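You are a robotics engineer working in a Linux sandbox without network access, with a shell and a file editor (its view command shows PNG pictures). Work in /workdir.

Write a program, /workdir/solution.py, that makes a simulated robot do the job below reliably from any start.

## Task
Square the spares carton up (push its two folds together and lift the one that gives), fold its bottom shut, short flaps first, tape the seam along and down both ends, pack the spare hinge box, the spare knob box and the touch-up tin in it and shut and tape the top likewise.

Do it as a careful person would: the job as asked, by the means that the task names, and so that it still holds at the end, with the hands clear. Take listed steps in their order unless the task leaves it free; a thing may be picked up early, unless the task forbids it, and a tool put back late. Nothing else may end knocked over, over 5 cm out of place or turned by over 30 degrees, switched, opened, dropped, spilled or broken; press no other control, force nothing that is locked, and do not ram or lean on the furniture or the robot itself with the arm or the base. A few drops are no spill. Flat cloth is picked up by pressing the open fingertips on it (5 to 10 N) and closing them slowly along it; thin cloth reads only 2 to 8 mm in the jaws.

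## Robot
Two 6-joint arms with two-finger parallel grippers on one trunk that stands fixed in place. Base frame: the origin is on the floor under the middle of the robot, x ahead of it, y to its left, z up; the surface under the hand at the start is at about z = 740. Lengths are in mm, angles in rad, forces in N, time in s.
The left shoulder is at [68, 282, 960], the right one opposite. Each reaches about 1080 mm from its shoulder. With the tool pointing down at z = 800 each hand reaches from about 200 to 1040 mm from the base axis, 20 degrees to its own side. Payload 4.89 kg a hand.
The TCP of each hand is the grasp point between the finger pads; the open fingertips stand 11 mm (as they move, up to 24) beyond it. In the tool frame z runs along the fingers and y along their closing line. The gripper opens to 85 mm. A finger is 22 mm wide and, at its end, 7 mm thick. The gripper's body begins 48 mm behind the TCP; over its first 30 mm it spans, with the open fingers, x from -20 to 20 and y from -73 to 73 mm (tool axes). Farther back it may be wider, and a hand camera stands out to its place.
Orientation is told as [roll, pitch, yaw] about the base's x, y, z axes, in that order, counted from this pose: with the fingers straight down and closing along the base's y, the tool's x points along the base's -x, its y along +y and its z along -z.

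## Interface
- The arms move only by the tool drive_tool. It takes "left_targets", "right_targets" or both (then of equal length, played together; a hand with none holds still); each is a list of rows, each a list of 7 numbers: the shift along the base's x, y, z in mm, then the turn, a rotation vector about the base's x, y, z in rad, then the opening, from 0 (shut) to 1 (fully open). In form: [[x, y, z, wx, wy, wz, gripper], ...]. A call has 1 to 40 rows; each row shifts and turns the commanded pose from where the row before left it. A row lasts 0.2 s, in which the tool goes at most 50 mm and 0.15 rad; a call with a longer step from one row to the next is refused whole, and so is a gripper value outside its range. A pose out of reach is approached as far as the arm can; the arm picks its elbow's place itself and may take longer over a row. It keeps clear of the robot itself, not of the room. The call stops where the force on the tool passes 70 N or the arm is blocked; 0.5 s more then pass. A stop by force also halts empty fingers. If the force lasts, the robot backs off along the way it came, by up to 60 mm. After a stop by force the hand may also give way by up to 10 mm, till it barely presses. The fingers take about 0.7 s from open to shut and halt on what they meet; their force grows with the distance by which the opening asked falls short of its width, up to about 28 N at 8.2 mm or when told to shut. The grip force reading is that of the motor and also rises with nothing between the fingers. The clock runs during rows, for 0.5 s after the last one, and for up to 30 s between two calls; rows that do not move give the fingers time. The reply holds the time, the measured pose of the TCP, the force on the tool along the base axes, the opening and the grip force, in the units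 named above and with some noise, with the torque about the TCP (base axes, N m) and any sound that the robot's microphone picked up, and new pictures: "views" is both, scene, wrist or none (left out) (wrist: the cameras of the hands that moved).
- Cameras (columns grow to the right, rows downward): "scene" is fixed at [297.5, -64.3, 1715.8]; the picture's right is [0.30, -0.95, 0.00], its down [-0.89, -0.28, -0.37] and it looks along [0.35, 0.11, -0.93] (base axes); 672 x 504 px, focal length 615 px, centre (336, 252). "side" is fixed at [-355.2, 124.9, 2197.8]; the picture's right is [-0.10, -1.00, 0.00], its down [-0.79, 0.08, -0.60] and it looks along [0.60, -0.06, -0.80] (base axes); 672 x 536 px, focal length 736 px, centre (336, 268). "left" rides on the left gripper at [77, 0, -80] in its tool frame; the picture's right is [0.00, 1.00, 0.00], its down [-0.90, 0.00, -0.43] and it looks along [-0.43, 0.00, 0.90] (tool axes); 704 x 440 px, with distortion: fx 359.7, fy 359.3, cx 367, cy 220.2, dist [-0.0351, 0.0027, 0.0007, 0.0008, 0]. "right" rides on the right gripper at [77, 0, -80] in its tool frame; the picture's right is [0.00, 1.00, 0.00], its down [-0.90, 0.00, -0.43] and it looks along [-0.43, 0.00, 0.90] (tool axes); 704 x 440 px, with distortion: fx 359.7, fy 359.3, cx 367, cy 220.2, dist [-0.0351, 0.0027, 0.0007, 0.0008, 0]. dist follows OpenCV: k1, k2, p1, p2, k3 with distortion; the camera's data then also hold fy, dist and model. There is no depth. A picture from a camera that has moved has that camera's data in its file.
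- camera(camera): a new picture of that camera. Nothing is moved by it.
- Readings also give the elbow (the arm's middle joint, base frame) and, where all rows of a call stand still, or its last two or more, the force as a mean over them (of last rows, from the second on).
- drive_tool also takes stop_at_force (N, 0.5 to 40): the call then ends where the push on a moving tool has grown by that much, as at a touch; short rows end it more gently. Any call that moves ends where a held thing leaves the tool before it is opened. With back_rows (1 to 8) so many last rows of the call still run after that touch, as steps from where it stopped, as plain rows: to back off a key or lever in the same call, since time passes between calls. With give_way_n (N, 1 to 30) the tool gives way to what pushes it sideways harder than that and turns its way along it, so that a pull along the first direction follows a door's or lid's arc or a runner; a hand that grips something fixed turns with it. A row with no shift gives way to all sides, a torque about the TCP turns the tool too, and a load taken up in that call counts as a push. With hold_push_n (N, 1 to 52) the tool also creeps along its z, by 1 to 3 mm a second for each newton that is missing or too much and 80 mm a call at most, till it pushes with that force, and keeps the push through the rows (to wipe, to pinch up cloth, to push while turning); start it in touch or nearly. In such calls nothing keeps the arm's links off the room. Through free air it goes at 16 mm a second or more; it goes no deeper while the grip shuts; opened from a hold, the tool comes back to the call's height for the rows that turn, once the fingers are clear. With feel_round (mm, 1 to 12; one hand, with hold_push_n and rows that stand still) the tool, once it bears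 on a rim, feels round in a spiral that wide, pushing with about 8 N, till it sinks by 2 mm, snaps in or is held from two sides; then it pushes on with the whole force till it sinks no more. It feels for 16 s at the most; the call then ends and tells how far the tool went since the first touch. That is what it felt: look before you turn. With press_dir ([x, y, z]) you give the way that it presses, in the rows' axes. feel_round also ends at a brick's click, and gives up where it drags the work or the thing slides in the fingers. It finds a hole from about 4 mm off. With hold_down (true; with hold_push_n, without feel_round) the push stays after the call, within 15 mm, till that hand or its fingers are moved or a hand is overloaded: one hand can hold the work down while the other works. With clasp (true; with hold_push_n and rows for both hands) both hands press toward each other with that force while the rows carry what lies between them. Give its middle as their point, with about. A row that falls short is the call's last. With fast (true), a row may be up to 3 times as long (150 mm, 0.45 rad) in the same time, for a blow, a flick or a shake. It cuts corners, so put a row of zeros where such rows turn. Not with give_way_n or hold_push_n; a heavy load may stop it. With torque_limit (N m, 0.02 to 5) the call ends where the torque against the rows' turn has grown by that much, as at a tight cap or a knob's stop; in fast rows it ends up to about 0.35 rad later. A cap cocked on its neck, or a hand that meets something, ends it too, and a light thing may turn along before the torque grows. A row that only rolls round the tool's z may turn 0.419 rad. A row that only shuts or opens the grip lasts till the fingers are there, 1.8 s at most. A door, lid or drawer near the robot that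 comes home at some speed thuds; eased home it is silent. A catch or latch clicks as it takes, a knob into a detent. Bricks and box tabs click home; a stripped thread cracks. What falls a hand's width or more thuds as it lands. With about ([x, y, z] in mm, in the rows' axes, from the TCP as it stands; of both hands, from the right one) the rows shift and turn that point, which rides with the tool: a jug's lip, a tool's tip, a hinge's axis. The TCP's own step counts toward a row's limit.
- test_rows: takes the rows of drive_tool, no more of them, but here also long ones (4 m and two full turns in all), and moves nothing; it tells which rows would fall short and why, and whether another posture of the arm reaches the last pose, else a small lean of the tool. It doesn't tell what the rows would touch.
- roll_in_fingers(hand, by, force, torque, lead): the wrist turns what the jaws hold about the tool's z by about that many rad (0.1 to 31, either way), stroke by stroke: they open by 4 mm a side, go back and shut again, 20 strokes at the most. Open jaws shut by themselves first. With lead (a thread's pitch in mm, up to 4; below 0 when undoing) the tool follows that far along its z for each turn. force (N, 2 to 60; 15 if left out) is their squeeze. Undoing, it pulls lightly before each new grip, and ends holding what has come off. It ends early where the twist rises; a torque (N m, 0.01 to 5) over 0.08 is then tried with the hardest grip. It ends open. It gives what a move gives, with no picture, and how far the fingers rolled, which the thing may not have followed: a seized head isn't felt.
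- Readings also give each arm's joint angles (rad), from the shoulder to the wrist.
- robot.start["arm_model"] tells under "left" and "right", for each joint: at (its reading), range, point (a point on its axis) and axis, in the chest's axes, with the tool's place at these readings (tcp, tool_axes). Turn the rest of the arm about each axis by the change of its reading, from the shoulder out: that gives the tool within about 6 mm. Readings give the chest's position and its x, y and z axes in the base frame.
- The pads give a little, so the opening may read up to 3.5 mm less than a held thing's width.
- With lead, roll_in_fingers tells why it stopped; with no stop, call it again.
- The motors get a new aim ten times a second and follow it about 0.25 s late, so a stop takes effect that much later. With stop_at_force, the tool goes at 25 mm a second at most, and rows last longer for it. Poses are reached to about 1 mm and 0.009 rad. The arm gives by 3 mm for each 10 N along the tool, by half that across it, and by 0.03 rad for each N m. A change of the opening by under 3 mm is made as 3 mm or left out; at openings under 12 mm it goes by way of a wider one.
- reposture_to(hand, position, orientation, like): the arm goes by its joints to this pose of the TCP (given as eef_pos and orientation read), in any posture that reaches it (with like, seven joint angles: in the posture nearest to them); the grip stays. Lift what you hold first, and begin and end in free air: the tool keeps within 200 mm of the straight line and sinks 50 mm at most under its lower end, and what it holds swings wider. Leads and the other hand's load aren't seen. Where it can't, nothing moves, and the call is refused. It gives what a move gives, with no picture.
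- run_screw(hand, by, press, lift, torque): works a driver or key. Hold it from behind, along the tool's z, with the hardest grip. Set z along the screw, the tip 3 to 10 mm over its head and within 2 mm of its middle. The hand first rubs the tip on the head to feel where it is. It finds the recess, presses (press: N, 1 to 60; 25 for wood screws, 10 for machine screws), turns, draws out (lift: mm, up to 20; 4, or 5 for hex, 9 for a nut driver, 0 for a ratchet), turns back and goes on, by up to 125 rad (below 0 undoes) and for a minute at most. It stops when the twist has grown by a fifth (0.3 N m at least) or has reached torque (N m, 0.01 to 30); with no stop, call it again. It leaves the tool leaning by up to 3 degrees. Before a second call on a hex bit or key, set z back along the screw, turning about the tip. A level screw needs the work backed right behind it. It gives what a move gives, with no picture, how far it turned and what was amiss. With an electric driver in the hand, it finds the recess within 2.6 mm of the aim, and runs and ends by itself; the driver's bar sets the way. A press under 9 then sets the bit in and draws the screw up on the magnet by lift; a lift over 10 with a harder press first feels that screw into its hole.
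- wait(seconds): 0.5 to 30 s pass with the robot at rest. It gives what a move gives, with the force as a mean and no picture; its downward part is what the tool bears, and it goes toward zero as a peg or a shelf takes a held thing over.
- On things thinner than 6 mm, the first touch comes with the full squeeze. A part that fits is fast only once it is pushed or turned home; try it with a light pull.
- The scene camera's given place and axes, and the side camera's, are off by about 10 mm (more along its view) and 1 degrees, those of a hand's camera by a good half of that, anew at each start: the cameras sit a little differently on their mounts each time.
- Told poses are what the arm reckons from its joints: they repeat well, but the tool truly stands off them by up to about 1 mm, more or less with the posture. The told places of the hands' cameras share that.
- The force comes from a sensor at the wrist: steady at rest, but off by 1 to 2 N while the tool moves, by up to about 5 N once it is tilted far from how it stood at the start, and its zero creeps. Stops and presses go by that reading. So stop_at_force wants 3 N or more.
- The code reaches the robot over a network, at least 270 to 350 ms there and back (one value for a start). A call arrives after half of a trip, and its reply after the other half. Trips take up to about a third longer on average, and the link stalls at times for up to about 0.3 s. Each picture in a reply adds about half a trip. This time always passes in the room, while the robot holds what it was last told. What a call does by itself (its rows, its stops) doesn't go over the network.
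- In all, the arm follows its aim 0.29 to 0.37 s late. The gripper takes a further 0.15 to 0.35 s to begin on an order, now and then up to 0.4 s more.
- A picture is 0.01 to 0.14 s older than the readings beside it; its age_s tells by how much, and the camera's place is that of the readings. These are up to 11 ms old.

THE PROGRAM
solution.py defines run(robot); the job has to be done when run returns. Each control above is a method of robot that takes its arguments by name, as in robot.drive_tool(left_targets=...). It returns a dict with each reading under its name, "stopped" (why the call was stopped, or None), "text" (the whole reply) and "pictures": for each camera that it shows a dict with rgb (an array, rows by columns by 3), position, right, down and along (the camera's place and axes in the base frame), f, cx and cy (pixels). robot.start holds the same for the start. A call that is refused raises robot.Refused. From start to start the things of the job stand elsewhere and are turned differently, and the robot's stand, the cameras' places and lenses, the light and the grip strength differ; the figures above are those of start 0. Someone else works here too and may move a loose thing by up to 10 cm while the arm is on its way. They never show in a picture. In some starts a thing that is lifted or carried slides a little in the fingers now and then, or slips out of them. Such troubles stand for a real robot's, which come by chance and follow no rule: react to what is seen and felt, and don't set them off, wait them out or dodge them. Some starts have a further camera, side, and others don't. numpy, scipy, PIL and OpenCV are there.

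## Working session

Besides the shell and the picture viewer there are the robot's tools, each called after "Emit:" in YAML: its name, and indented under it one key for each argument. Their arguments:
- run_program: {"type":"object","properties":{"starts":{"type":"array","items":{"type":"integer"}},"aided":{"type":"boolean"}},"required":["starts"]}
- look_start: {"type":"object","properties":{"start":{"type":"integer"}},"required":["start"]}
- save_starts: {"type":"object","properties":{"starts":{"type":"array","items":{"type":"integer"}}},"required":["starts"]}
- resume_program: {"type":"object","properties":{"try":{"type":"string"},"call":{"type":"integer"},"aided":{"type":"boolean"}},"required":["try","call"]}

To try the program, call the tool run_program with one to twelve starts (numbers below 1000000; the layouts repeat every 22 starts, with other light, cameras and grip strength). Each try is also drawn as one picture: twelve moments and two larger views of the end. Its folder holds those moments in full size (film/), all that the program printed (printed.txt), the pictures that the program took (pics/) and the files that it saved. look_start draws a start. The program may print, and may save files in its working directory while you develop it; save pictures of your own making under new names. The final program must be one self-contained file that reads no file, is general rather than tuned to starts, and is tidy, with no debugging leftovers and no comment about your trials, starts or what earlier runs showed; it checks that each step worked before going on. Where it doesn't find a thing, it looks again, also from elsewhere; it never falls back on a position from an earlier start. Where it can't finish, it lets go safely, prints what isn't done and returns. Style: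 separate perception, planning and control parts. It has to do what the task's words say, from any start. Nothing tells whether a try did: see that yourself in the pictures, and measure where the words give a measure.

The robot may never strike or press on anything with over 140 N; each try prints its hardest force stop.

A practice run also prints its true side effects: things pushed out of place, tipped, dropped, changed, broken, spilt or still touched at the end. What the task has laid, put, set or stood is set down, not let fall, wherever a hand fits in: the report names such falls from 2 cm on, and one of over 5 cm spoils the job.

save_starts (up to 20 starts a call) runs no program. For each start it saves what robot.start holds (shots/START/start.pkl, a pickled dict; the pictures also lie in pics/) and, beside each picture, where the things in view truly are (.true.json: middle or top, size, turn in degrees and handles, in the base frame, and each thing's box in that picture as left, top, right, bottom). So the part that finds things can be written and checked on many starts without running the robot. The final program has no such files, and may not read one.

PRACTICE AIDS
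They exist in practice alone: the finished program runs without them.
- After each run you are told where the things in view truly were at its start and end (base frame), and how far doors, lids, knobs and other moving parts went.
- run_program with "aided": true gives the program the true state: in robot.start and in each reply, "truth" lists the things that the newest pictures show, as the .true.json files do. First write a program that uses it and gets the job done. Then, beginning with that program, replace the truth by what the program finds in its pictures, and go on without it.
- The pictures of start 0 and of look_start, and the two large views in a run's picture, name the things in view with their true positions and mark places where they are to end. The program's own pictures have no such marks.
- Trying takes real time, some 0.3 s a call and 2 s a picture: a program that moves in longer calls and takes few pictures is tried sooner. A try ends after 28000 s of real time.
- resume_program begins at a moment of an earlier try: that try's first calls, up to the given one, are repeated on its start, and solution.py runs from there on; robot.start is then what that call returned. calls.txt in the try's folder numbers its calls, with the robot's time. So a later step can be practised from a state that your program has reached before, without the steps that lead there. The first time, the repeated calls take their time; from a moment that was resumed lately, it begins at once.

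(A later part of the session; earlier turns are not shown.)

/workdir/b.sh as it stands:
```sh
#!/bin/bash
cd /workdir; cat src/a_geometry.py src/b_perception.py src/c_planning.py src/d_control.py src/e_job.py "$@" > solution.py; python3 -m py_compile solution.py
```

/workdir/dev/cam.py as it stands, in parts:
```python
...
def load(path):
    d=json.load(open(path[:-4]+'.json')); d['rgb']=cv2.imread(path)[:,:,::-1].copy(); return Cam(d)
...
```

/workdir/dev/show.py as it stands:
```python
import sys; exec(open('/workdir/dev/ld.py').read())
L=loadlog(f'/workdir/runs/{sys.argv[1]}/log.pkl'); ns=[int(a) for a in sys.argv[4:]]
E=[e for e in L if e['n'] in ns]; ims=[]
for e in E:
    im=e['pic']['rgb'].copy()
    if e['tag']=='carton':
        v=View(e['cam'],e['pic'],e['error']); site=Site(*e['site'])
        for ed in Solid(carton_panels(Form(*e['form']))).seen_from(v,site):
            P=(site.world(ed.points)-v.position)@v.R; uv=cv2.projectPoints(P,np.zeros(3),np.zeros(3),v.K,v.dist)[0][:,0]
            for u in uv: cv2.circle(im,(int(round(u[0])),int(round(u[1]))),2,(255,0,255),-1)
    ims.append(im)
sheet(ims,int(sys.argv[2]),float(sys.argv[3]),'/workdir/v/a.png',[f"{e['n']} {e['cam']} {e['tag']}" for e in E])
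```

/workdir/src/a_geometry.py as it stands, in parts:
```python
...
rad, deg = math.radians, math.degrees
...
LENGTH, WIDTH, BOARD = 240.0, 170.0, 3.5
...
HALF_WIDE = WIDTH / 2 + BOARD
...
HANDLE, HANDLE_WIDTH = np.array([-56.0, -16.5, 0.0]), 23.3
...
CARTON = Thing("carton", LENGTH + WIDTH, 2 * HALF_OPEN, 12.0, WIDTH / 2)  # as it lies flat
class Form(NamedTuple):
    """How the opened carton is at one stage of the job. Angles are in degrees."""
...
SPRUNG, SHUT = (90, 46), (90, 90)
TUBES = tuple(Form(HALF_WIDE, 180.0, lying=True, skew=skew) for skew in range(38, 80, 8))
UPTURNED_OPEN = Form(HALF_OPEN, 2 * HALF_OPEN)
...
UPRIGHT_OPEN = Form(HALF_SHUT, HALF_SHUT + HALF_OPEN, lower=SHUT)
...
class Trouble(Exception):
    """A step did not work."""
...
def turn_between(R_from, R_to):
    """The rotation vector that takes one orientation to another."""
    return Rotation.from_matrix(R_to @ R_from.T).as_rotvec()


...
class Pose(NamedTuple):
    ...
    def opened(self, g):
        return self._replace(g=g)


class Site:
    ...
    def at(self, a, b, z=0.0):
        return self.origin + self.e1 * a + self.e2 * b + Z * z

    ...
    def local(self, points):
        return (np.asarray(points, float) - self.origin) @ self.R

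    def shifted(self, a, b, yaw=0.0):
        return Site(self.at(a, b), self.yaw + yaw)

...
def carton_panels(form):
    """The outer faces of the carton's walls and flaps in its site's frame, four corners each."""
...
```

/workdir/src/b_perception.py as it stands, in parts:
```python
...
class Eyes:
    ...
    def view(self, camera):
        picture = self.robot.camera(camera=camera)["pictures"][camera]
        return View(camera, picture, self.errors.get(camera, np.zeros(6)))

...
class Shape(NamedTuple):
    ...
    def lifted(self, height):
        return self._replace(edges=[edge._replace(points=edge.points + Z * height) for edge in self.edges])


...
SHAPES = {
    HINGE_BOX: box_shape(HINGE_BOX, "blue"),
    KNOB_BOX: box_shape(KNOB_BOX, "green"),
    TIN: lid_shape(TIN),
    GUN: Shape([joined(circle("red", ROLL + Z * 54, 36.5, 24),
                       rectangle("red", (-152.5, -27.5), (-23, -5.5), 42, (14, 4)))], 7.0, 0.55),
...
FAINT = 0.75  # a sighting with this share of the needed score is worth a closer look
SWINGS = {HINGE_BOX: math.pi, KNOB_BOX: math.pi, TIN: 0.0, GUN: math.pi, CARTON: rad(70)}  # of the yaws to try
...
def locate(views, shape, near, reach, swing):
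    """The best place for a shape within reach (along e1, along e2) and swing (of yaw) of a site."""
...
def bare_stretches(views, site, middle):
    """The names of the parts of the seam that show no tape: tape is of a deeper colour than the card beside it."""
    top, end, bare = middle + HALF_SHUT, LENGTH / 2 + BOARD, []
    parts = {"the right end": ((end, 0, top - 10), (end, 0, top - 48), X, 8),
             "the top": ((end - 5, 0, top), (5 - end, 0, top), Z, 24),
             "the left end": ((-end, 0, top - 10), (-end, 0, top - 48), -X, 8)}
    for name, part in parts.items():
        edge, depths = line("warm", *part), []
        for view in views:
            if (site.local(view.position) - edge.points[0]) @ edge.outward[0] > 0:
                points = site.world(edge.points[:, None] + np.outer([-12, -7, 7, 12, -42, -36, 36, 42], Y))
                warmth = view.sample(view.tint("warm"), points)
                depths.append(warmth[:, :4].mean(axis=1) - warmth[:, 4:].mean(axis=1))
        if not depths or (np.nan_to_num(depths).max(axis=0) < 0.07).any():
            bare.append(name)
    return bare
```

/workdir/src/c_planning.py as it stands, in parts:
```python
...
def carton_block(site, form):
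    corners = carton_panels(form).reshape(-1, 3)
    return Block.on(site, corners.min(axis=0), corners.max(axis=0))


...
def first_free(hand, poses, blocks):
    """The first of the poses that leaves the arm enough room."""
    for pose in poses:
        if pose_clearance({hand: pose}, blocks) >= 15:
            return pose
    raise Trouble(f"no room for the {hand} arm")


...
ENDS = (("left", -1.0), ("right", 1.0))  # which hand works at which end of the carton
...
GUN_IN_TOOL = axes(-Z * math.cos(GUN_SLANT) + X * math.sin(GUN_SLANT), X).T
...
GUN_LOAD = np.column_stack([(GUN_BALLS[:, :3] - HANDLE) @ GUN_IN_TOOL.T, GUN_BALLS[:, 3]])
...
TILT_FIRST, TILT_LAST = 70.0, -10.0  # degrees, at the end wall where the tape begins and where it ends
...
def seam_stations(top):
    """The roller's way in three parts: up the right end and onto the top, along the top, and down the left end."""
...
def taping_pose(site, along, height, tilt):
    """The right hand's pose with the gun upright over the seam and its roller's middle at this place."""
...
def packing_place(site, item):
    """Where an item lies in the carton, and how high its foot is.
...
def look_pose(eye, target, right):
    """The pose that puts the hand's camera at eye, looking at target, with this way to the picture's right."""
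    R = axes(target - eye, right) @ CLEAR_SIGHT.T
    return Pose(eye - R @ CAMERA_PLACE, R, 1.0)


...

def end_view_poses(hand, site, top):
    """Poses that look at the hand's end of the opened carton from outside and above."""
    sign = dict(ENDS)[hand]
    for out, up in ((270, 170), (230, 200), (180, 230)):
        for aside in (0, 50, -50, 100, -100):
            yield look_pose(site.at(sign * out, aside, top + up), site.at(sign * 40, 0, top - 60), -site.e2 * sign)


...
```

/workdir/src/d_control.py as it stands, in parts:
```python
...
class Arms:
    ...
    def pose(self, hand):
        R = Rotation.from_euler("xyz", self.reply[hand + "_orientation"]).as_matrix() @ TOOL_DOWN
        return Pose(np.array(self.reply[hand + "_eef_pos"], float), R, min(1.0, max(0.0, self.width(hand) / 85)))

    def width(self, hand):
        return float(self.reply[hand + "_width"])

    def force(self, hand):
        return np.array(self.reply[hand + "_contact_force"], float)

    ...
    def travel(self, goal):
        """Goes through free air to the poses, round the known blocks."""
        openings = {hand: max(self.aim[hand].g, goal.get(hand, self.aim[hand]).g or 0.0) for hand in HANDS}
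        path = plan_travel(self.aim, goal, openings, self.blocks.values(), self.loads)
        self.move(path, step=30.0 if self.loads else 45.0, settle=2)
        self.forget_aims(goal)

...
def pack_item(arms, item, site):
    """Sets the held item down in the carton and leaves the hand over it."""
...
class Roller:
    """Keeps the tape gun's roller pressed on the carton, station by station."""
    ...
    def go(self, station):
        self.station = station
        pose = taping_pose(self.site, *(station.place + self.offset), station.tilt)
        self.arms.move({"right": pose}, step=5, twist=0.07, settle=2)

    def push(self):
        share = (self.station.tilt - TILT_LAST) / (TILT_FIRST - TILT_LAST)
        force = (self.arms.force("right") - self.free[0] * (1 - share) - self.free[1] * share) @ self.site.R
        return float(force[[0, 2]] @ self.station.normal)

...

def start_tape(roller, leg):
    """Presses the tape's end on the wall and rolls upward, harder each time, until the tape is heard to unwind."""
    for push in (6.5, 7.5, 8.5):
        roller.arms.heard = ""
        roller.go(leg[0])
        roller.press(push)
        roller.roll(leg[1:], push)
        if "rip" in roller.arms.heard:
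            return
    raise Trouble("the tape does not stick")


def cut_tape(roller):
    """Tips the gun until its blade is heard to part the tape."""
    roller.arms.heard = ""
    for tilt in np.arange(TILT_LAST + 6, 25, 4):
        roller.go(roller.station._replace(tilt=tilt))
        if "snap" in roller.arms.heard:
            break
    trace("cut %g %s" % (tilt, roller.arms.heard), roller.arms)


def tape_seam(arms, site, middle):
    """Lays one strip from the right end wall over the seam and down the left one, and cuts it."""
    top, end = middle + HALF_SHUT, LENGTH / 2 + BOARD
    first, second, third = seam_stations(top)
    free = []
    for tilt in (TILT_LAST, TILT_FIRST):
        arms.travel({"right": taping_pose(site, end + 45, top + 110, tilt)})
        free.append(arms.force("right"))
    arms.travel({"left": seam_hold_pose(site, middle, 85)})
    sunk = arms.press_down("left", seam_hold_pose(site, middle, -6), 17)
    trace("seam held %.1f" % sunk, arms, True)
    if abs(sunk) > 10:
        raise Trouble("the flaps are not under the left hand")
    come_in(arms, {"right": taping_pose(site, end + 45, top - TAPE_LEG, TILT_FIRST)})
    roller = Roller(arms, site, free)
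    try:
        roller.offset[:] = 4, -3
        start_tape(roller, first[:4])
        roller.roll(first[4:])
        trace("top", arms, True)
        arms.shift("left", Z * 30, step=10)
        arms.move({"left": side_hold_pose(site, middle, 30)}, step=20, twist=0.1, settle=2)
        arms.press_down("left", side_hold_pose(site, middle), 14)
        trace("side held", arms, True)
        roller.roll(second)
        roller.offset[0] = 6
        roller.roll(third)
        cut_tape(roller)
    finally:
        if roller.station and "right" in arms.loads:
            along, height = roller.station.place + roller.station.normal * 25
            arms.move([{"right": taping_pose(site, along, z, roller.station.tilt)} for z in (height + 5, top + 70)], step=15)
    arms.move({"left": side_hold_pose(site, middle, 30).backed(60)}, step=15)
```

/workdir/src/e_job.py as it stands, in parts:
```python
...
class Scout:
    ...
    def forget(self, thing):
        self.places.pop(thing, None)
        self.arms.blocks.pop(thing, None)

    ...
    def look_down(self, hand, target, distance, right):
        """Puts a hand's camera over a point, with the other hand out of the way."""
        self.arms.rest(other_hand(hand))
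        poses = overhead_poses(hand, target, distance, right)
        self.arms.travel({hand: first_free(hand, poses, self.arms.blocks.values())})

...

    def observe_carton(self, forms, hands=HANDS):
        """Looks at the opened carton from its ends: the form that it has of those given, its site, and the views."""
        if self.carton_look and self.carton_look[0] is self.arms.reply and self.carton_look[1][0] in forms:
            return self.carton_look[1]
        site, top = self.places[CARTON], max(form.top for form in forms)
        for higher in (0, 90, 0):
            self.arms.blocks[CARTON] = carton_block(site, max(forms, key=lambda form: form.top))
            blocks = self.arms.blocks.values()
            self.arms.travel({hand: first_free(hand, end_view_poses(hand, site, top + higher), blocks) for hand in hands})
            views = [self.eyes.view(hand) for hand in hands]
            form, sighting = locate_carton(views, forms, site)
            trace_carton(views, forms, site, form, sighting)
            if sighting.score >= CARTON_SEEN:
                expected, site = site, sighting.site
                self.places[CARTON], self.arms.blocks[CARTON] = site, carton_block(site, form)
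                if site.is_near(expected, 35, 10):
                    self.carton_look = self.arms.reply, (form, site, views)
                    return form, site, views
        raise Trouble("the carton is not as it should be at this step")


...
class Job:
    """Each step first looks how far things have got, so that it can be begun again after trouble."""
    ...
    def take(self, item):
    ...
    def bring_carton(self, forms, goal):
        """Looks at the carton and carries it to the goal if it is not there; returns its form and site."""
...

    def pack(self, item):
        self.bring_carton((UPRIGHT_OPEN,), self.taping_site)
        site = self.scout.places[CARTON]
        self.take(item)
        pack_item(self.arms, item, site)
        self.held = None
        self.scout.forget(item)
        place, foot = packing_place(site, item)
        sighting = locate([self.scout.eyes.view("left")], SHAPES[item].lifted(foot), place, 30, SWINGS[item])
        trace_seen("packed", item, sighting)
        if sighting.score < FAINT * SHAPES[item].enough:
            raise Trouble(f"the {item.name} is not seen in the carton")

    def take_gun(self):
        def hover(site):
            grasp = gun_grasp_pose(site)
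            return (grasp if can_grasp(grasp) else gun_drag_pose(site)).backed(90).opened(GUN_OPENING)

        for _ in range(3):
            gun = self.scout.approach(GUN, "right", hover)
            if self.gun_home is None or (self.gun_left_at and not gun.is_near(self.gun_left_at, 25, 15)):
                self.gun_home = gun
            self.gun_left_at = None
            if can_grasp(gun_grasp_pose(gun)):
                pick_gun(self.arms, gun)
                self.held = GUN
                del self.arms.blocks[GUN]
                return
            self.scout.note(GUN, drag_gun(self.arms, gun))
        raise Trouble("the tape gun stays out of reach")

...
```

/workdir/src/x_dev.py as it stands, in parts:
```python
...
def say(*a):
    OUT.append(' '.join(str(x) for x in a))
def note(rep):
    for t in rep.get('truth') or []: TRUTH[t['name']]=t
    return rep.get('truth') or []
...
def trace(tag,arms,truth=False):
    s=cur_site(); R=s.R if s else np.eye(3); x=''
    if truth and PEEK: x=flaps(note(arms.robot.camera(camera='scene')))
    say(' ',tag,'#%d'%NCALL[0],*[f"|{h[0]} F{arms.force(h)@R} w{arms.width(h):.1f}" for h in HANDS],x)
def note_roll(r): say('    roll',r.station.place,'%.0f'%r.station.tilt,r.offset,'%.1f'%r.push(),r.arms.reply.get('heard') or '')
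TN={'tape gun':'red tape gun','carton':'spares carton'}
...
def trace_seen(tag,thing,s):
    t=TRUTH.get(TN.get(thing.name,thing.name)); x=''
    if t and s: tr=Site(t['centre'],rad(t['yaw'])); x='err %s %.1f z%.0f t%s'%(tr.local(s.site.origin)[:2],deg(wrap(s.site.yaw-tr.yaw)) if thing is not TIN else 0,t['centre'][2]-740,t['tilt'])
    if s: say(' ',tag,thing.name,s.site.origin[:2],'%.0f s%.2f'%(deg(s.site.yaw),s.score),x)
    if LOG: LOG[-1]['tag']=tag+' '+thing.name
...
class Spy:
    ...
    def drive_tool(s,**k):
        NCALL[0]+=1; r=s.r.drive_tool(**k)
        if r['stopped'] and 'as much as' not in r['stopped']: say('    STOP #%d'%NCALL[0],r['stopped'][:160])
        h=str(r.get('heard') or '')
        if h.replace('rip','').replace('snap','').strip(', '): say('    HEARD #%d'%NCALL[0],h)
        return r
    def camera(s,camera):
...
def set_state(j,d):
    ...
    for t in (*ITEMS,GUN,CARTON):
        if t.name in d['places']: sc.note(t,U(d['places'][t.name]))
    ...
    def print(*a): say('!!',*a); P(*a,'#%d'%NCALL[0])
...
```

View /workdir/v/a.png

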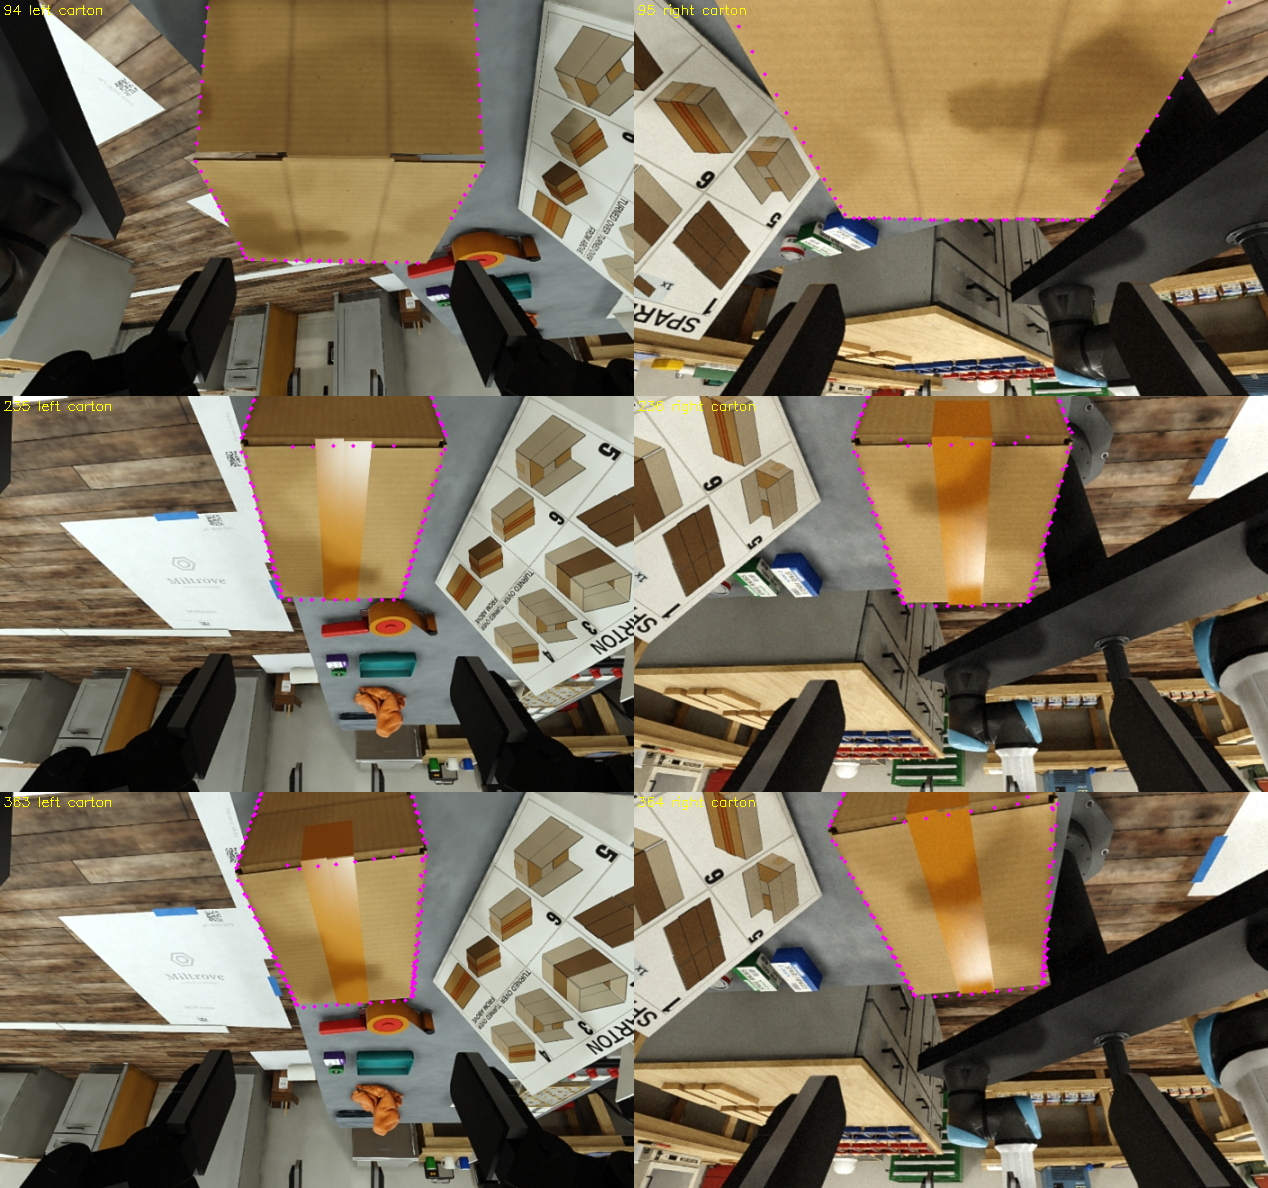

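```bash
cd /workdir && cat > dev/res.py <<'E'
import sys,pickle
run,k=sys.argv[1],int(sys.argv[2]); st=pickle.load(open(f'/workdir/runs/{run}/states.pkl','rb'))[k]
print('STATE=',st,'; FIRST=',k); sys.stderr.write('resume %s call %d\n'%(run,st['n']))
E
python3 dev/res.py 039_start1 7 > dev/g2.py; cat >> dev/g2.py <<'E'
def run(robot):
    job=JOB[0]=Job(Spy(robot)); set_state(job,STATE); arms=job.arms; site=job.scout.places[CARTON].shifted(1,-.1)
    arms.loads['right']=GUN_LOAD; arms.aim['right']=arms.aim['right'].opened(0); arms.aim['left']=arms.aim['left'].opened(.15)
    first,second,third=seam_stations(190.5)
    def show(st,off):
        r=arms.reply; want=taping_pose(site,*(st.place+off),st.tilt); now=arms.pose('right'); h=r.get('heard') or ''
        ts=note(robot.camera(camera='scene')); g=[t for t in ts if t['name']=='red tape gun']; c=[t for t in ts if t['name']=='spares carton']
        gl=g and (np.array(g[0]['centre'])-now.p)@now.R@GUN_IN_TOOL+HANDLE
        print(st.place,st.tilt,off,'F',arms.force('right')@site.R,'T',np.array(r['right_torque'])@site.R*10,'L',arms.force('left')@site.R,'w%.1f'%arms.width('right'),'rot',np.degrees(turn_between(want.R,now.R)@site.R),'gun',gl,'c',c and site.local(c[0]['centre']),h)
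    ro=Roller(arms,site,None)
    for st,off in [(third[0],(6,-3.8)),(third[2],(6,-3.8)),(third[3],(6.1,-3.8))]+[(third[4],(x,-4.1)) for x in (6.7,9,11,13,15)]:
        ro.offset=np.array(off,float); ro.go(st); show(st,ro.offset)
E
./b.sh src/x_dev.py dev/g2.py
```

```text
resume 039_start1 call 138
```

Emit:
resume_program:
  try: "039_start1"
  call: 211
  aided: true

```text
start 1: the program ran to its end; ended at 618 s after 16 calls; force stops 0; side effects: spares carton back bottom is still touched; sp gun is still touched; picture: runs/040_start1/film.png
truly, at the start (base frame, mm): spares carton middle [646.0, -179.0, 742.0], turned -53.0 degrees; spare hinge box middle [403.0, -35.0, 760.0], turned 111.0 degrees; spares carton inside top [610.0, -206.0, 828.0], turned -53.0 degrees; spare knob box middle [539.0, 54.0, 760.0], turned -95.0 degrees; touch-up tin middle [512.0, 180.0, 761.0], turned -64.0 degrees; spares carton back bottom flap middle [671.0, -371.0, 752.0], turned to 0.0 degrees (shut 90.0, open 0.0); spares carton front bottom flap middle [570.0, -235.0, 742.0], turned to 0.0 degrees (shut 90.0, open 0.0); spares carton left bottom flap middle [552.0, -204.0, 749.0], turned to 0.0 degrees (shut 90.0, open 0.0); spares carton right bottom flap middle [695.0, -397.0, 745.0], turned to -0.0 degrees (shut 90.0, open 0.0); spares carton back wall middle [747.0, -316.0, 752.0], turned to 178.0 degrees (shut 90.0, open 0.0); spares carton left wall middle [625.0, -151.0, 749.0], turned to 2.0 degrees (shut 90.0, open 0.0); spares carton right wall middle [768.0, -344.0, 745.0], turned to 2.0 degrees (shut 90.0, open 0.0); carton leaflet middle [881.0, -20.0, 873.0], turned -51.0 degrees; spares carton left top flap middle [697.0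, -97.0, 749.0], turned to 0.0 degrees (shut 90.0, open 0.0); spares carton back top flap middle [822.0, -260.0, 752.0], turned to 0.0 degrees (shut 90.0, open 0.0); spares carton front top flap middle [721.0, -123.0, 742.0], turned to 0.0 degrees (shut 90.0, open 0.0)
truly, at the end (base frame, mm): spares carton middle [486.0, -200.0, 876.0], turned -49.0 degrees; spare hinge box middle [639.0, 295.0, 760.0], turned 135.0 degrees; spares carton inside top [551.0, -143.0, 921.0], turned -49.0 degrees; spare knob box middle [703.0, 358.0, 760.0], turned -45.0 degrees; touch-up tin middle [767.0, 422.0, 761.0], turned -109.0 degrees; spares carton back bottom flap middle [586.0, -116.0, 927.0], turned to 90.4 degrees (shut 90.0, open 0.0); spares carton back wall middle [619.0, -88.0, 876.0], turned to 90.9 degrees (shut 90.0, open 0.0); red tape gun middle [426.0, -1.0, 1061.0], turned -50.0 degrees; spares carton left bottom flap middle [500.0, -85.0, 922.0], turned to 91.3 degrees (shut 90.0, open 0.0); spares carton right bottom flap middle [604.0, -203.0, 922.0], turned to 91.7 degrees (shut 90.0, open 0.0); spares carton front bottom flap middle [518.0, -172.0, 927.0], turned to 90.3 degrees (shut 90.0, open 0.0); spares carton left wall middle [472.0, -52.0, 876.0], turned to 89.1 degrees (shut 90.0, open 0.0); spares carton right wall middle [632.0, -236.0, 876.0], turned to 89.1 degrees (shut 90.0, open 0.0); spares carton back top flap middle [618.0, -89.0, 783.0], turned to 0.9 degrees (shut 90.0, open 0.0); spares carton left top flap middle [472.0, -52.0, 786.0], turned to -0.0 degrees (shut 90.0, open 0.0); spares carton right top flap middle [632.0, -236.0, 787.0], turned to -0.0 degrees (shut 90.0, open 0.0)
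truly, parts that move: spares carton back bottom flap turns from 90 (shut) to 0 (open) degrees: 0 at the start, 0 to 90.4 on the way, 90.4 at the end; spares carton front bottom flap turns from 90 (shut) to 0 (open) degrees: 0 at the start, 0 to 90.3 on the way, 90.3 at the end; spares carton left bottom flap turns from 90 (shut) to 0 (open) degrees: 0 at the start, 0 to 164 on the way, 91.3 at the end; spares carton right bottom flap turns from 90 (shut) to 0 (open) degrees: -0 at the start, -0 to 163.3 on the way, 91.7 at the end; spares carton back wall turns from 90 (shut) to 0 (open) degrees: 178 at the start, 51.6 to 178 on the way, 90.9 at the end; spares carton left wall turns from 90 (shut) to 0 (open) degrees: 2 at the start, 2 to 128.4 on the way, 89.1 at the end; spares carton right wall turns from 90 (shut) to 0 (open) degrees: 2 at the start, 2 to 128.4 on the way, 89.1 at the end; spares carton left top flap turns from 90 (shut) to 0 (open) degrees: 0 at the start, 0 to 0 on the way, -0 at the end
[-122.5  201.5] -10.0 [ 6.  -3.8] F [-4.6 -2.5  4.4] T [-1.3 -8.3 -4.2] L [-0.   0.6 13.6] w22.9 rot [-0.1 -0.3 -0. ] gun [1.1 1.1 0.1] c [ -3.1 -85.8 136. ] 
[-131.  198.] -10.0 [ 6.  -3.8] F [-3.3 -1.5  7.5] T [  0.4 -14.4  -2.9] L [-0.2  0.4 13.6] w23.1 rot [ 0.1 -1.5  0.1] gun [ 1.1  1.3 -0.2] c [ -3.1 -85.8 136. ] 
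[-133.8  193.6] -10.0 [ 6.1 -3.8] F [-3.8 -0.7  9.7] T [  1.6 -18.2  -3.1] L [-0.2  0.6 13.8] w23.1 rot [ 0.5 -2.1  0.1] gun [ 0.8  2.1 -0.1] c [ -3.1 -85.8 136. ] 
[-135.5  184.5] -10.0 [ 6.7 -4.1] F [-6.9  0.3 17.4] T [  3.  -24.3  -1.9] L [ 0.3 -0.3 13.4] w24.4 rot [ 1.  -3.1  0.4] gun [0.4 3.4 0.6] c [ -3.1 -85.8 136. ] 
[-135.5  184.5] -10.0 [ 9.  -4.1] F [-6.9 -0.8 17.4] T [  2.3 -23.3  -1.6] L [ 0.5  0.1 13.5] w24.4 rot [ 0.8 -3.   0.3] gun [ 0.4  4.  -0.5] c [ -3.1 -85.8 136. ] 
[-135.5  184.5] -10.0 [11.  -4.1] F [-6.8 -0.8 16.5] T [  2.3 -23.4  -2.1] L [ 0.3  0.  13.4] w24.4 rot [ 0.8 -2.9  0.2] gun [0.7 3.9 0. ] c [ -3.1 -85.8 136. ] 
[-135.5  184.5] -10.0 [13.  -4.1] F [-7.1 -1.3 16. ] T [  1.9 -23.3  -2.4] L [ 0.4 -0.1 13.7] w24.9 rot [ 0.7 -3.   0.1] gun [0.3 3.5 0.2] c [ -3.1 -85.8 136. ] 
[-135.5  184.5] -10.0 [15.  -4.1] F [-7.3 -0.6 15.6] T [  1.  -22.3  -3.1] L [ 0.5 -0.4 13.7] w24.9 rot [ 0.6 -2.7  0.2] gun [ 1.3  4.2 -0. ] c [ -3.1 -85.8 136. ]
```

```bash
cd /workdir
python3 - <<'E'
s=open('src/d_control.py').read()
old=s[s.index('    def push(self):'):s.index('def start_tape(')]
new='''    def force(self):
        """The carton's force on the roller, along the carton and upward."""
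        share = (self.station.tilt - TILT_LAST) / (TILT_FIRST - TILT_LAST)
        return ((self.arms.force("right") - self.free[0] * (1 - share) - self.free[1] * share) @ self.site.R)[[0, 2]]

    def push(self):
        return float(self.force() @ self.station.normal)

    def press(self, push):
        """Moves in or out at the present station until the roller pushes with about this force."""
        normal = self.station.normal
        for _ in range(12):
            excess = self.push() - push
            if normal[0] < -0.5 and self.force()[1] > 5 + push * normal[1]:  # still hangs on the top's edge
                self.offset = self.offset + (-3, 0)
            else:
                self.offset = self.offset + normal * np.clip(0.8 * excess, -2.5, 3.0)
                if abs(excess) < 1.5:
                    return
            if self.offset @ normal < -20:
                break
            self.go(self.station)
        if self.push() < 2.5:
            raise Trouble("the tape gun's roller does not meet the carton")

    def roll(self, stations, push=4.6):
        """Rolls through the stations; a stretch on which the push was lost is gone over again."""
        for station in stations:
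            before = self.station
            self.go(station)
            lost = self.push() < 1.5 and station.normal @ before.normal > 0.99
            note_roll(self)
            self.press(push)
            if lost:
                self.go(before)
                self.go(station)


'''
s=s.replace(old,new)
old=s[s.index('def cut_tape('):s.index('def tape_seam(')]
new='''def cut_tape(roller):
    """Tips the gun until its blade is heard to part the tape, or bears on the wall."""
    for tilt in np.arange(TILT_LAST + 5, 14, 3):
        if "snap" in roller.arms.heard or roller.push() > 9:
            break
        roller.go(roller.station._replace(tilt=tilt))
    trace("cut %g %s" % (roller.station.tilt, roller.arms.heard), roller.arms)


'''
s=s.replace(old,new)
s=s.replace('''        roller.offset[0] = 6
        roller.roll(third)
''','''        roller.offset[0], arms.heard = -1, ""
        roller.roll(third, 4.0)
''')
s=s.replace("roller.offset[:] = 4, -3","roller.offset[:] = 2, -3")
open('src/d_control.py','w').write(s)

s=open('src/c_planning.py').read()
old=s[s.index('def end_view_poses('):s.index('AHEAD =')]
new='''def end_view_poses(hand, site, form, higher=0.0):
    """Poses that look at the hand's end of the opened carton from outside and above."""
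    sign = dict(ENDS)[hand]
    end, top = (carton_panels(form)[..., 0] * sign).max(), form.top + higher
    for out, up in ((150, 170), (115, 200), (70, 230)):
        for aside in (0, 50, -50, 100, -100):
            yield look_pose(site.at(sign * (end + out), aside, top + up), site.at(sign * end, 0, form.top - 30),
                            -site.e2 * sign)


'''
s=s.replace(old,new)
open('src/c_planning.py','w').write(s)

s=open('src/e_job.py').read()
old=s[s.index('        site, top = self.places[CARTON], max('):s.index('            views = [self.eyes.view(hand) for hand in hands]')]
new='''        site, tallest = self.places[CARTON], max(forms, key=lambda form: form.top)
        for higher in (0, 90, 0):
            self.arms.blocks[CARTON] = carton_block(site, tallest)
            blocks = self.arms.blocks.values()
            self.arms.travel({hand: first_free(hand, end_view_poses(hand, site, tallest, higher), blocks) for hand in hands})
'''
s=s.replace(old,new)
old=s[s.index('    def pack(self, item):'):s.index('    def take_gun(self):')]
new='''    def pack(self, item):
        _, site = self.bring_carton((UPRIGHT_OPEN,), self.taping_site)
        if item not in self.scout.places:
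            self.scout.look_down("left", site.at(0, 0, item.height), 340, site.e1)
            if self.scout.sees_packed(item, site):
                return
        self.take(item)
        pack_item(self.arms, item, site)
        self.held = None
        self.scout.forget(item)
        if not self.scout.sees_packed(item, site):
            raise Trouble(f"the {item.name} is not seen in the carton")

'''
s=s.replace(old,new)
s=s.replace('''    def observe_carton(self''','''    def sees_packed(self, item, site):
        """Whether the left hand's camera, from over the carton at this site, shows the item inside."""
        place, foot = packing_place(site, item)
        sighting = locate([self.eyes.view("left")], SHAPES[item].lifted(foot), place, (45, 70), SWINGS[item])
        trace_seen("packed", item, sighting)
        return sighting.score >= FAINT * SHAPES[item].enough

    def observe_carton(self''')
open('src/e_job.py','w').write(s)

s=open('src/b_perception.py').read()
s=s.replace("depths.append(warmth[:, :4].mean(axis=1) - warmth[:, 4:].mean(axis=1))","depths.append(np.abs(warmth[:, :4] - warmth[:, 4:].mean(axis=1, keepdims=True)).mean(axis=1))")
s=s.replace('''show no tape: tape is of a deeper colour than the card beside it."""''','''show no tape: it is deeper in colour than card, or gleams white."""''')
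s=s.replace('''        if not depths or (np.nan_to_num(depths).max(axis=0) < 0.07).any():''','''        trace_tape(name, depths)
        if not depths or (np.nan_to_num(depths).max(axis=0) < 0.05).any():''')
open('src/b_perception.py','w').write(s)
s=open('src/a_geometry.py').read()
s=s.replace("TUBES = tuple(Form(HALF_WIDE, 180.0, lying=True, skew=skew) for skew in range(38, 80, 8))","TUBES = tuple(Form(HALF_WIDE, 7 + WIDTH * math.sin(rad(skew)), lying=True, skew=skew) for skew in range(40, 80, 5))")
open('src/a_geometry.py','w').write(s)
s=open('src/x_dev.py').read()
s=s.replace('''r.offset,'%.1f'%r.push(),r.arms.reply.get('heard') or '')''','''r.offset,r.force(),'#%d'%NCALL[0],HEARD[0]); HEARD[0]=''
HEARD=['']
def trace_tape(name,d): say('    tape',name,(np.nan_to_num(d).max(axis=0)*100).astype(int) if d else None)''')
s=s.replace("h=str(r.get('heard') or '')","h=str(r.get('heard') or ''); HEARD[0]+=h and h+' '")
open('src/x_dev.py','w').write(s)
E
echo "ATTEMPTS=2; PEEK=True" > dev/g1.py; ./b.sh src/x_dev.py dev/g1.py
```

```text
(no output)
```

Emit:
run_program:
  starts: [12,9,3]
  aided: true

```text
start 12: the program ran to its end; ended at 532 s after 171 calls; force stops 0; side effects: none; picture: runs/041_start12/film.png
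truly, at the start (base frame, mm): spares carton middle [755.0, -87.0, 742.0], turned -56.0 degrees; spare hinge box middle [656.0, 209.0, 760.0], turned 153.0 degrees; spares carton inside top [718.0, -113.0, 828.0], turned -56.0 degrees; spare knob box middle [605.0, 52.0, 760.0], turned 60.0 degrees; touch-up tin middle [750.0, 133.0, 761.0], turned -92.0 degrees; spares carton left bottom flap middle [661.0, -109.0, 749.0], turned to 0.0 degrees (shut 90.0, open 0.0); spares carton front bottom flap middle [677.0, -140.0, 742.0], turned to 0.0 degrees (shut 90.0, open 0.0); spares carton left wall middle [735.0, -58.0, 749.0], turned to 2.0 degrees (shut 90.0, open 0.0); spares carton back bottom flap middle [773.0, -281.0, 752.0], turned to 0.0 degrees (shut 90.0, open 0.0); spares carton right bottom flap middle [796.0, -308.0, 745.0], turned to -0.0 degrees (shut 90.0, open 0.0); spares carton back wall middle [851.0, -228.0, 752.0], turned to 178.0 degrees (shut 90.0, open 0.0); spares carton left top flap middle [810.0, -8.0, 749.0], turned to 0.0 degrees (shut 90.0, open 0.0)
truly, at the end (base frame, mm): spares carton middle [564.0, -63.0, 876.0], turned -37.0 degrees; spare hinge box middle [879.0, 396.0, 760.0], turned 135.0 degrees; spares carton inside top [617.0, 6.0, 921.0], turned -37.0 degrees; spare knob box middle [814.0, 333.0, 760.0], turned 135.0 degrees; touch-up tin middle [940.0, 462.0, 761.0], turned -166.0 degrees; spares carton back bottom flap middle [652.0, 50.0, 958.0], turned to 45.0 degrees (shut 90.0, open 0.0); spares carton back wall middle [671.0, 74.0, 876.0], turned to 90.8 degrees (shut 90.0, open 0.0)
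truly, parts that move: spares carton left bottom flap turns from 90 (shut) to 0 (open) degrees: 0 at the start, 0 to 164.1 on the way, 90.8 at the end; spares carton front bottom flap turns from 90 (shut) to 0 (open) degrees: 0 at the start, 0 to 85 on the way, 44.6 at the end; spares carton left wall turns from 90 (shut) to 0 (open) degrees: 2 at the start, 2 to 128 on the way, 89.2 at the end; spares carton back bottom flap turns from 90 (shut) to 0 (open) degrees: 0 at the start, 0 to 85.8 on the way, 45 at the end; spares carton right bottom flap turns from 90 (shut) to 0 (open) degrees: -0 at the start, -0 to 163.8 on the way, 90.7 at the end; spares carton back wall turns from 90 (shut) to 0 (open) degrees: 178 at the start, 52 to 178 on the way, 90.8 at the end; spares carton left top flap turns from 90 (shut) to 0 (open) degrees: 0 at the start, 0 to 0 on the way, -0 at the end; spares carton front top flap turns from 90 (shut) to 0 (open) degrees: 0 at the start, 0 to 1.1 on the way, 1.1 at the end
Trouble in the step 'tape its bottom': the tape gun was not found. #154
Trouble in the step 'tape its bottom': the tape gun was not found. #171
GAVE UP at 7 tape its bottom
calls 171 real 593

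start 9: the program ran to its end; ended at 1554 s after 559 calls; force stops 0; side effects: none; picture: runs/041_start9/film.png
truly, at the start (base frame, mm): spares carton middle [716.0, -197.0, 742.0], turned -33.0 degrees; spare hinge box middle [441.0, -56.0, 760.0], turned -58.0 degrees; spares carton inside top [692.0, -234.0, 828.0], turned -33.0 degrees; spare knob box middle [584.0, 102.0, 760.0], turned -138.0 degrees; touch-up tin middle [586.0, -25.0, 761.0], turned 19.0 degrees; spares carton back bottom flap middle [807.0, -369.0, 752.0], turned to 0.0 degrees (shut 90.0, open 0.0); spares carton front bottom flap middle [665.0, -276.0, 742.0], turned to 0.0 degrees (shut 90.0, open 0.0); spares carton left bottom flap middle [638.0, -253.0, 749.0], turned to 0.0 degrees (shut 90.0, open 0.0); spares carton back wall middle [858.0, -290.0, 752.0], turned to 178.0 degrees (shut 90.0, open 0.0); spares carton left wall middle [687.0, -178.0, 749.0], turned to 2.0 degrees (shut 90.0, open 0.0); spares carton left top flap middle [736.0, -103.0, 749.0], turned to 0.0 degrees (shut 90.0, open 0.0); spares carton back top flap middle [910.0, -212.0, 752.0], turned to 0.0 degrees (shut 90.0, open 0.0); spares carton front top flap middle [768.0, -119.0, 742.0], turned to 0.0 degrees (shut 90.0, open 0.0)
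truly, at the end (base frame, mm): spares carton middle [670.0, -61.0, 792.0], turned -47.0 degrees; spare hinge box middle [582.0, -142.0, 763.0], turned -137.0 degrees; spares carton inside top [607.0, -120.0, 748.0], turned -47.0 degrees; spare knob box middle [582.0, -141.0, 803.0], turned 44.0 degrees; touch-up tin middle [645.0, -84.0, 764.0], turned 139.0 degrees; right bar cabinet top drawer middle [533.0, 678.0, 767.0], slid to 0.0 (shut 0.0, open 460.0)
truly, parts that move: spares carton back bottom flap turns from 90 (shut) to 0 (open) degrees: 0 at the start, 0 to 90.4 on the way, 90 at the end; spares carton front bottom flap turns from 90 (shut) to 0 (open) degrees: 0 at the start, 0 to 90.4 on the way, 90 at the end; spares carton left bottom flap turns from 90 (shut) to 0 (open) degrees: 0 at the start, 0 to 163.5 on the way, 89.7 at the end; spares carton back wall turns from 90 (shut) to 0 (open) degrees: 178 at the start, 51.8 to 178 on the way, 90.3 at the end; spares carton left wall turns from 90 (shut) to 0 (open) degrees: 2 at the start, 2 to 128.2 on the way, 89.7 at the end; spares carton left top flap turns from 90 (shut) to 0 (open) degrees: 0 at the start, 0 to 163.1 on the way, 90.3 at the end; spares carton back top flap turns from 90 (shut) to 0 (open) degrees: 0 at the start, 0 to 90.3 on the way, 90.2 at the end; spares carton front top flap turns from 90 (shut) to 0 (open) degrees: 0 at the start, 0 to 90.3 on the way, 90.3 at the end
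Trouble in the step 'pack the touch-up tin': the touch-up tin is not between the fingers. #336
Trouble in the step 'tape its top': the tape gun's roller does not meet the carton. #460
DONE
calls 559 real 2301

start 3: the program ran to its end; ended at 246 s after 77 calls; force stops 0; side effects: none; picture: runs/041_start3/film.png
truly, at the start (base frame, mm): spares carton middle [670.0, -300.0, 742.0], turned -45.0 degrees; spare hinge box middle [544.0, 25.0, 760.0], turned 167.0 degrees; spares carton inside top [639.0, -332.0, 828.0], turned -45.0 degrees; spare knob box middle [535.0, -149.0, 760.0], turned 44.0 degrees; touch-up tin middle [621.0, 141.0, 761.0], turned -90.0 degrees; spares carton left bottom flap middle [582.0, -339.0, 749.0], turned to 0.0 degrees (shut 90.0, open 0.0); spares carton front bottom flap middle [604.0, -367.0, 742.0], turned to 0.0 degrees (shut 90.0, open 0.0); spares carton left wall middle [645.0, -275.0, 749.0], turned to 2.0 degrees (shut 90.0, open 0.0); spares carton back bottom flap middle [724.0, -487.0, 752.0], turned to 0.0 degrees (shut 90.0, open 0.0); spares carton left top flap middle [709.0, -212.0, 749.0], turned to 0.0 degrees (shut 90.0, open 0.0); spares carton front top flap middle [737.0, -234.0, 742.0], turned to 0.0 degrees (shut 90.0, open 0.0); spares carton back wall middle [790.0, -421.0, 752.0], turned to 178.0 degrees (shut 90.0, open 0.0); carton leaflet middle [882.0, -36.0, 873.0], turned -41.0 degrees; spares carton back top flap middle [857.0, -354.0, 752.0], turned to 0.0 degrees (shut 90.0, open 0.0)
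truly, at the end (base frame, mm): spares carton middle [670.0, -300.0, 742.0], turned -45.0 degrees; spare hinge box middle [773.0, 288.0, 760.0], turned 136.0 degrees; spares carton inside top [639.0, -332.0, 828.0], turned -45.0 degrees; spare knob box middle [587.0, 72.0, 760.0], turned -35.0 degrees; touch-up tin middle [836.0, 353.0, 761.0], turned -135.0 degrees; carton leaflet middle [882.0, -36.0, 873.0], turned -41.0 degrees; spares carton left top flap middle [709.0, -212.0, 749.0], turned to 0.0 degrees (shut 90.0, open 0.0); spares carton front top flap middle [737.0, -234.0, 742.0], turned to 0.0 degrees (shut 90.0, open 0.0); spares carton left wall middle [645.0, -275.0, 749.0], turned to 2.0 degrees (shut 90.0, open 0.0)
truly, parts that move: spares carton left bottom flap turns from 90 (shut) to 0 (open) degrees: 0 at the start, 0 to 0 on the way, 0 at the end; spares carton front bottom flap turns from 90 (shut) to 0 (open) degrees: 0 at the start, 0 to 0 on the way, 0 at the end; spares carton left wall turns from 90 (shut) to 0 (open) degrees: 2 at the start, 2 to 2 on the way, 2 at the end; spares carton back bottom flap turns from 90 (shut) to 0 (open) degrees: 0 at the start, 0 to 0 on the way, 0 at the end; spares carton left top flap turns from 90 (shut) to 0 (open) degrees: 0 at the start, 0 to 0 on the way, 0 at the end; spares carton front top flap turns from 90 (shut) to 0 (open) degrees: 0 at the start, 0 to 0 on the way, 0 at the end; spares carton back wall turns from 90 (shut) to 0 (open) degrees: 178 at the start, 178 to 178 on the way, 178 at the end; spares carton back top flap turns from 90 (shut) to 0 (open) degrees: 0 at the start, 0 to 0 on the way, 0 at the end
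Trouble in the step 'clear the working space': a held thing left the fingers. #65
Trouble in the step 'clear the working space': a held thing left the fingers. #76
GAVE UP at 3 clear the working space
calls 77 real 252
```

```bash
cd /workdir; echo == 12; grep -v "squeeze\|  roll" runs/041_start12/out.txt | cut -c1-170 | grep -n "gun\|STEP\|table\|carton " ; echo == 3; cut -c1-170 runs/041_start3/out.txt
```

```text
== 12
1:STEP 0 look round #0 t0 real0
2:table [398.5  31.4] -45.5 s0.59
3:table [392.   37.5] -44.0 s0.46
7:  survey tape gun [724.3  84. ] -135 s0.08 err [168.8 597.5] 169.8 z29 t0
8:  survey carton [753.4 -85.3] -56 s0.44 err [-2.3 -0.4] 0.3 z2 t0
10:table [390.7  35.2] -44.9 [819.5 206.7  29. ] A [645.3 -21. ] -79 B [617.    7.3] -37
11:STEP 1 clear the working space #28 t69 real88
15:STEP 2 clear the working space #41 t133 real143
20:STEP 3 clear the working space #56 t174 real188
24:STEP 4 square the carton up #69 t213 real227
25:  close carton [755.  -86.4] -56 s0.72 err [-0.5  0.3] 0.3 z2 t0
27:  close carton [645.5 -19.7] -79 s0.68 err [-117.   -53.1] -22.9 z2 t0
30:  carton tube65 #97 [-7.6 -2. ] -0.2 s0.75 true [-0.6  0.   2. ] y0.0 t0 lw=63
31:STEP 5 stand it bottom up #97 t302 real361
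35:  carton UPTURNED_OPEN #111 [-2.  -0.8] 2.3 s0.74 true [ -4.5 -87.5 136. ] y-1.3 t90 lw=87
36:STEP 6 fold its bottom shut #111 t338 real403
40:  carton UPTURNED_OPEN #124 [ 0.9 -0.5] -0.1 s0.77 true [ -2.3 -87.3 136. ] y0.0 t90 lw=89
45:  carton UPTURNED_FOLDED #141 [ 0.3 -0.1] -0.0 s0.82 true [ -1.1 -87.3 136. ] y0.1 t90 bbf=45 fbf=45 lbf=91 lw=89 rbf=91
46:STEP 7 tape its bottom #141 t410 real482
47:  lookout tape gun [1118.  -396.3] 55 s0.74 err [ 1.2 -0.4] 0.0 z29 t0
48:  close tape gun [1116.5 -398.3] 55 s0.46 err [-1.4 -0.4] -0.1 z29 t0
49:  lookout tape gun [555.9 -52.8] -38 s0.06 err [-39.8 657.1] -93.1 z29 t0
50:  lookout tape gun [555.8  19.2] -133 s0.06 err [ 19.  698.4] 172.0 z29 t0
51:  lookout tape gun [1172.9  447. ] -145 s0.09 err [723.4 438.3] 160.1 z29 t0
52:!! Trouble in the step 'tape its bottom': the tape gun was not found.
53:  carton UPTURNED_FOLDED #158 [0.1 0. ] 0.1 s0.84 true [ -1.5 -87.3 136. ] y-0.1 t90 bbf=45 fbf=45 lbf=91 lw=89 rbf=91
54:  lookout tape gun [1117.7 -396.2] 55 s0.74 err [ 1.  -0.1] 0.0 z29 t0
55:  close tape gun [1114.2 -401.5] 55 s0.45 err [-5.3 -0.3] -0.1 z29 t0
56:  lookout tape gun [556.5 -50.9] -37 s0.06 err [-38.  657.7] -91.7 z29 t0
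57:  lookout tape gun [555.4  18.7] -132 s0.06 err [ 18.4 698.5] 173.3 z29 t0
58:  lookout tape gun [1173.7  444.6] -142 s0.09 err [721.9 436.3] 163.4 z29 t0
59:!! Trouble in the step 'tape its bottom': the tape gun was not found.
== 3
STEP 0 look round #0 t0 real0
table [296.9 -81. ] -44.9 s0.58
table [285.  -74.7] -45.4 s0.41
  survey spare hinge box [540.8  19.6] 159 s0.78 err [1.9 6. ] -8.1 z20 t0
  survey spare knob box [ 531.5 -144.2] 34 s0.77 err [0.8 5.9] -9.9 z20 t0
  survey touch-up tin [621.8 140.6] -45 s0.55 err [0.4 0.8] 0.0 z21 t0
  survey tape gun [1011.6 -506.1] 55 s0.75 err [-2.2 -2.2] 0.0 z29 t0
  survey carton [ 667.9 -299.8] -45 s0.39 err [-1.6 -1.3] -0.3 z2 t0
errors [-1.7  7.2 -3.3  2.3  6.2 -1.9] [-1.3  1.7  7.3  5.9  7.8 -5.7]
table [287.5 -75.8] -44.6 [815.2 203.5  29. ] A [ 542.4 -130.5] -79 B [ 585.2 -172.6] -49
STEP 1 clear the working space #30 t76 real96
  close touch-up tin [621.6 140.3] -45 s0.68 err [0.7 0.6] 0.0 z21 t0
  grip #36 |l F[-0.4 -0.6  0.7] w51.9 |r F[0.1 0.7 0.3] w85.1 
  put True 0.5 #40 |l F[ 0.4 -1.1  1.7] w51.9 |r F[ 0.4  0.6 -0.1] w85.1 
STEP 2 clear the working space #42 t140 real145
  close spare hinge box [543.2  24.7] 167 s0.81 err [0.7 0.4] -0.0 z20 t0
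  grip #47 |l F[-0.6 -0.1  0.4] w53.2 |r F[0.1 0.6 0.3] w85.1 
  put True 5.7 #53 |l F[ 0.1 -0.1 -2.1] w53.2 |r F[-0.   0.6  0.4] w85.1 
STEP 3 clear the working space #55 t182 real193
  close spare knob box [ 534.4 -149.9] 43 s0.93 err [-1.1 -0.3] -0.5 z20 t0
  close spare knob box [ 534.5 -149.8] 43 s0.93 err [-0.9 -0.2] -0.6 z20 t0
  grip #63 |l F[-0.2 -0.2 -0.2] w51.3 |r F[-0.1  0.6  0.5] w85.1 
    STOP #65 stopped in row 17 (left hand): the held thing left the tool; the commanded pose is now the measured one
!! Trouble in the step 'clear the working space': a held thing left the fingers.
  close spare knob box [ 536.5 -220.8] -131 s0.19 err [ 126.5 -268.8] -96.3 z20 t0
  lookout spare knob box [586.3  70.9] -35 s0.81 err [ 0.  -1.3] -0.5 z20 t0
  close spare knob box [586.   71.7] -35 s0.92 err [-0.6 -0.8] -0.5 z20 t0
  grip #75 |l F[-0.6 -0.9  0.7] w51.3 |r F[-0.1  0.2 -0.1] w85.1 
    STOP #76 stopped in row 4 (left hand): the held thing left the tool; the commanded pose is now the measured one
!! Trouble in the step 'clear the working space': a held thing left the fingers.
```

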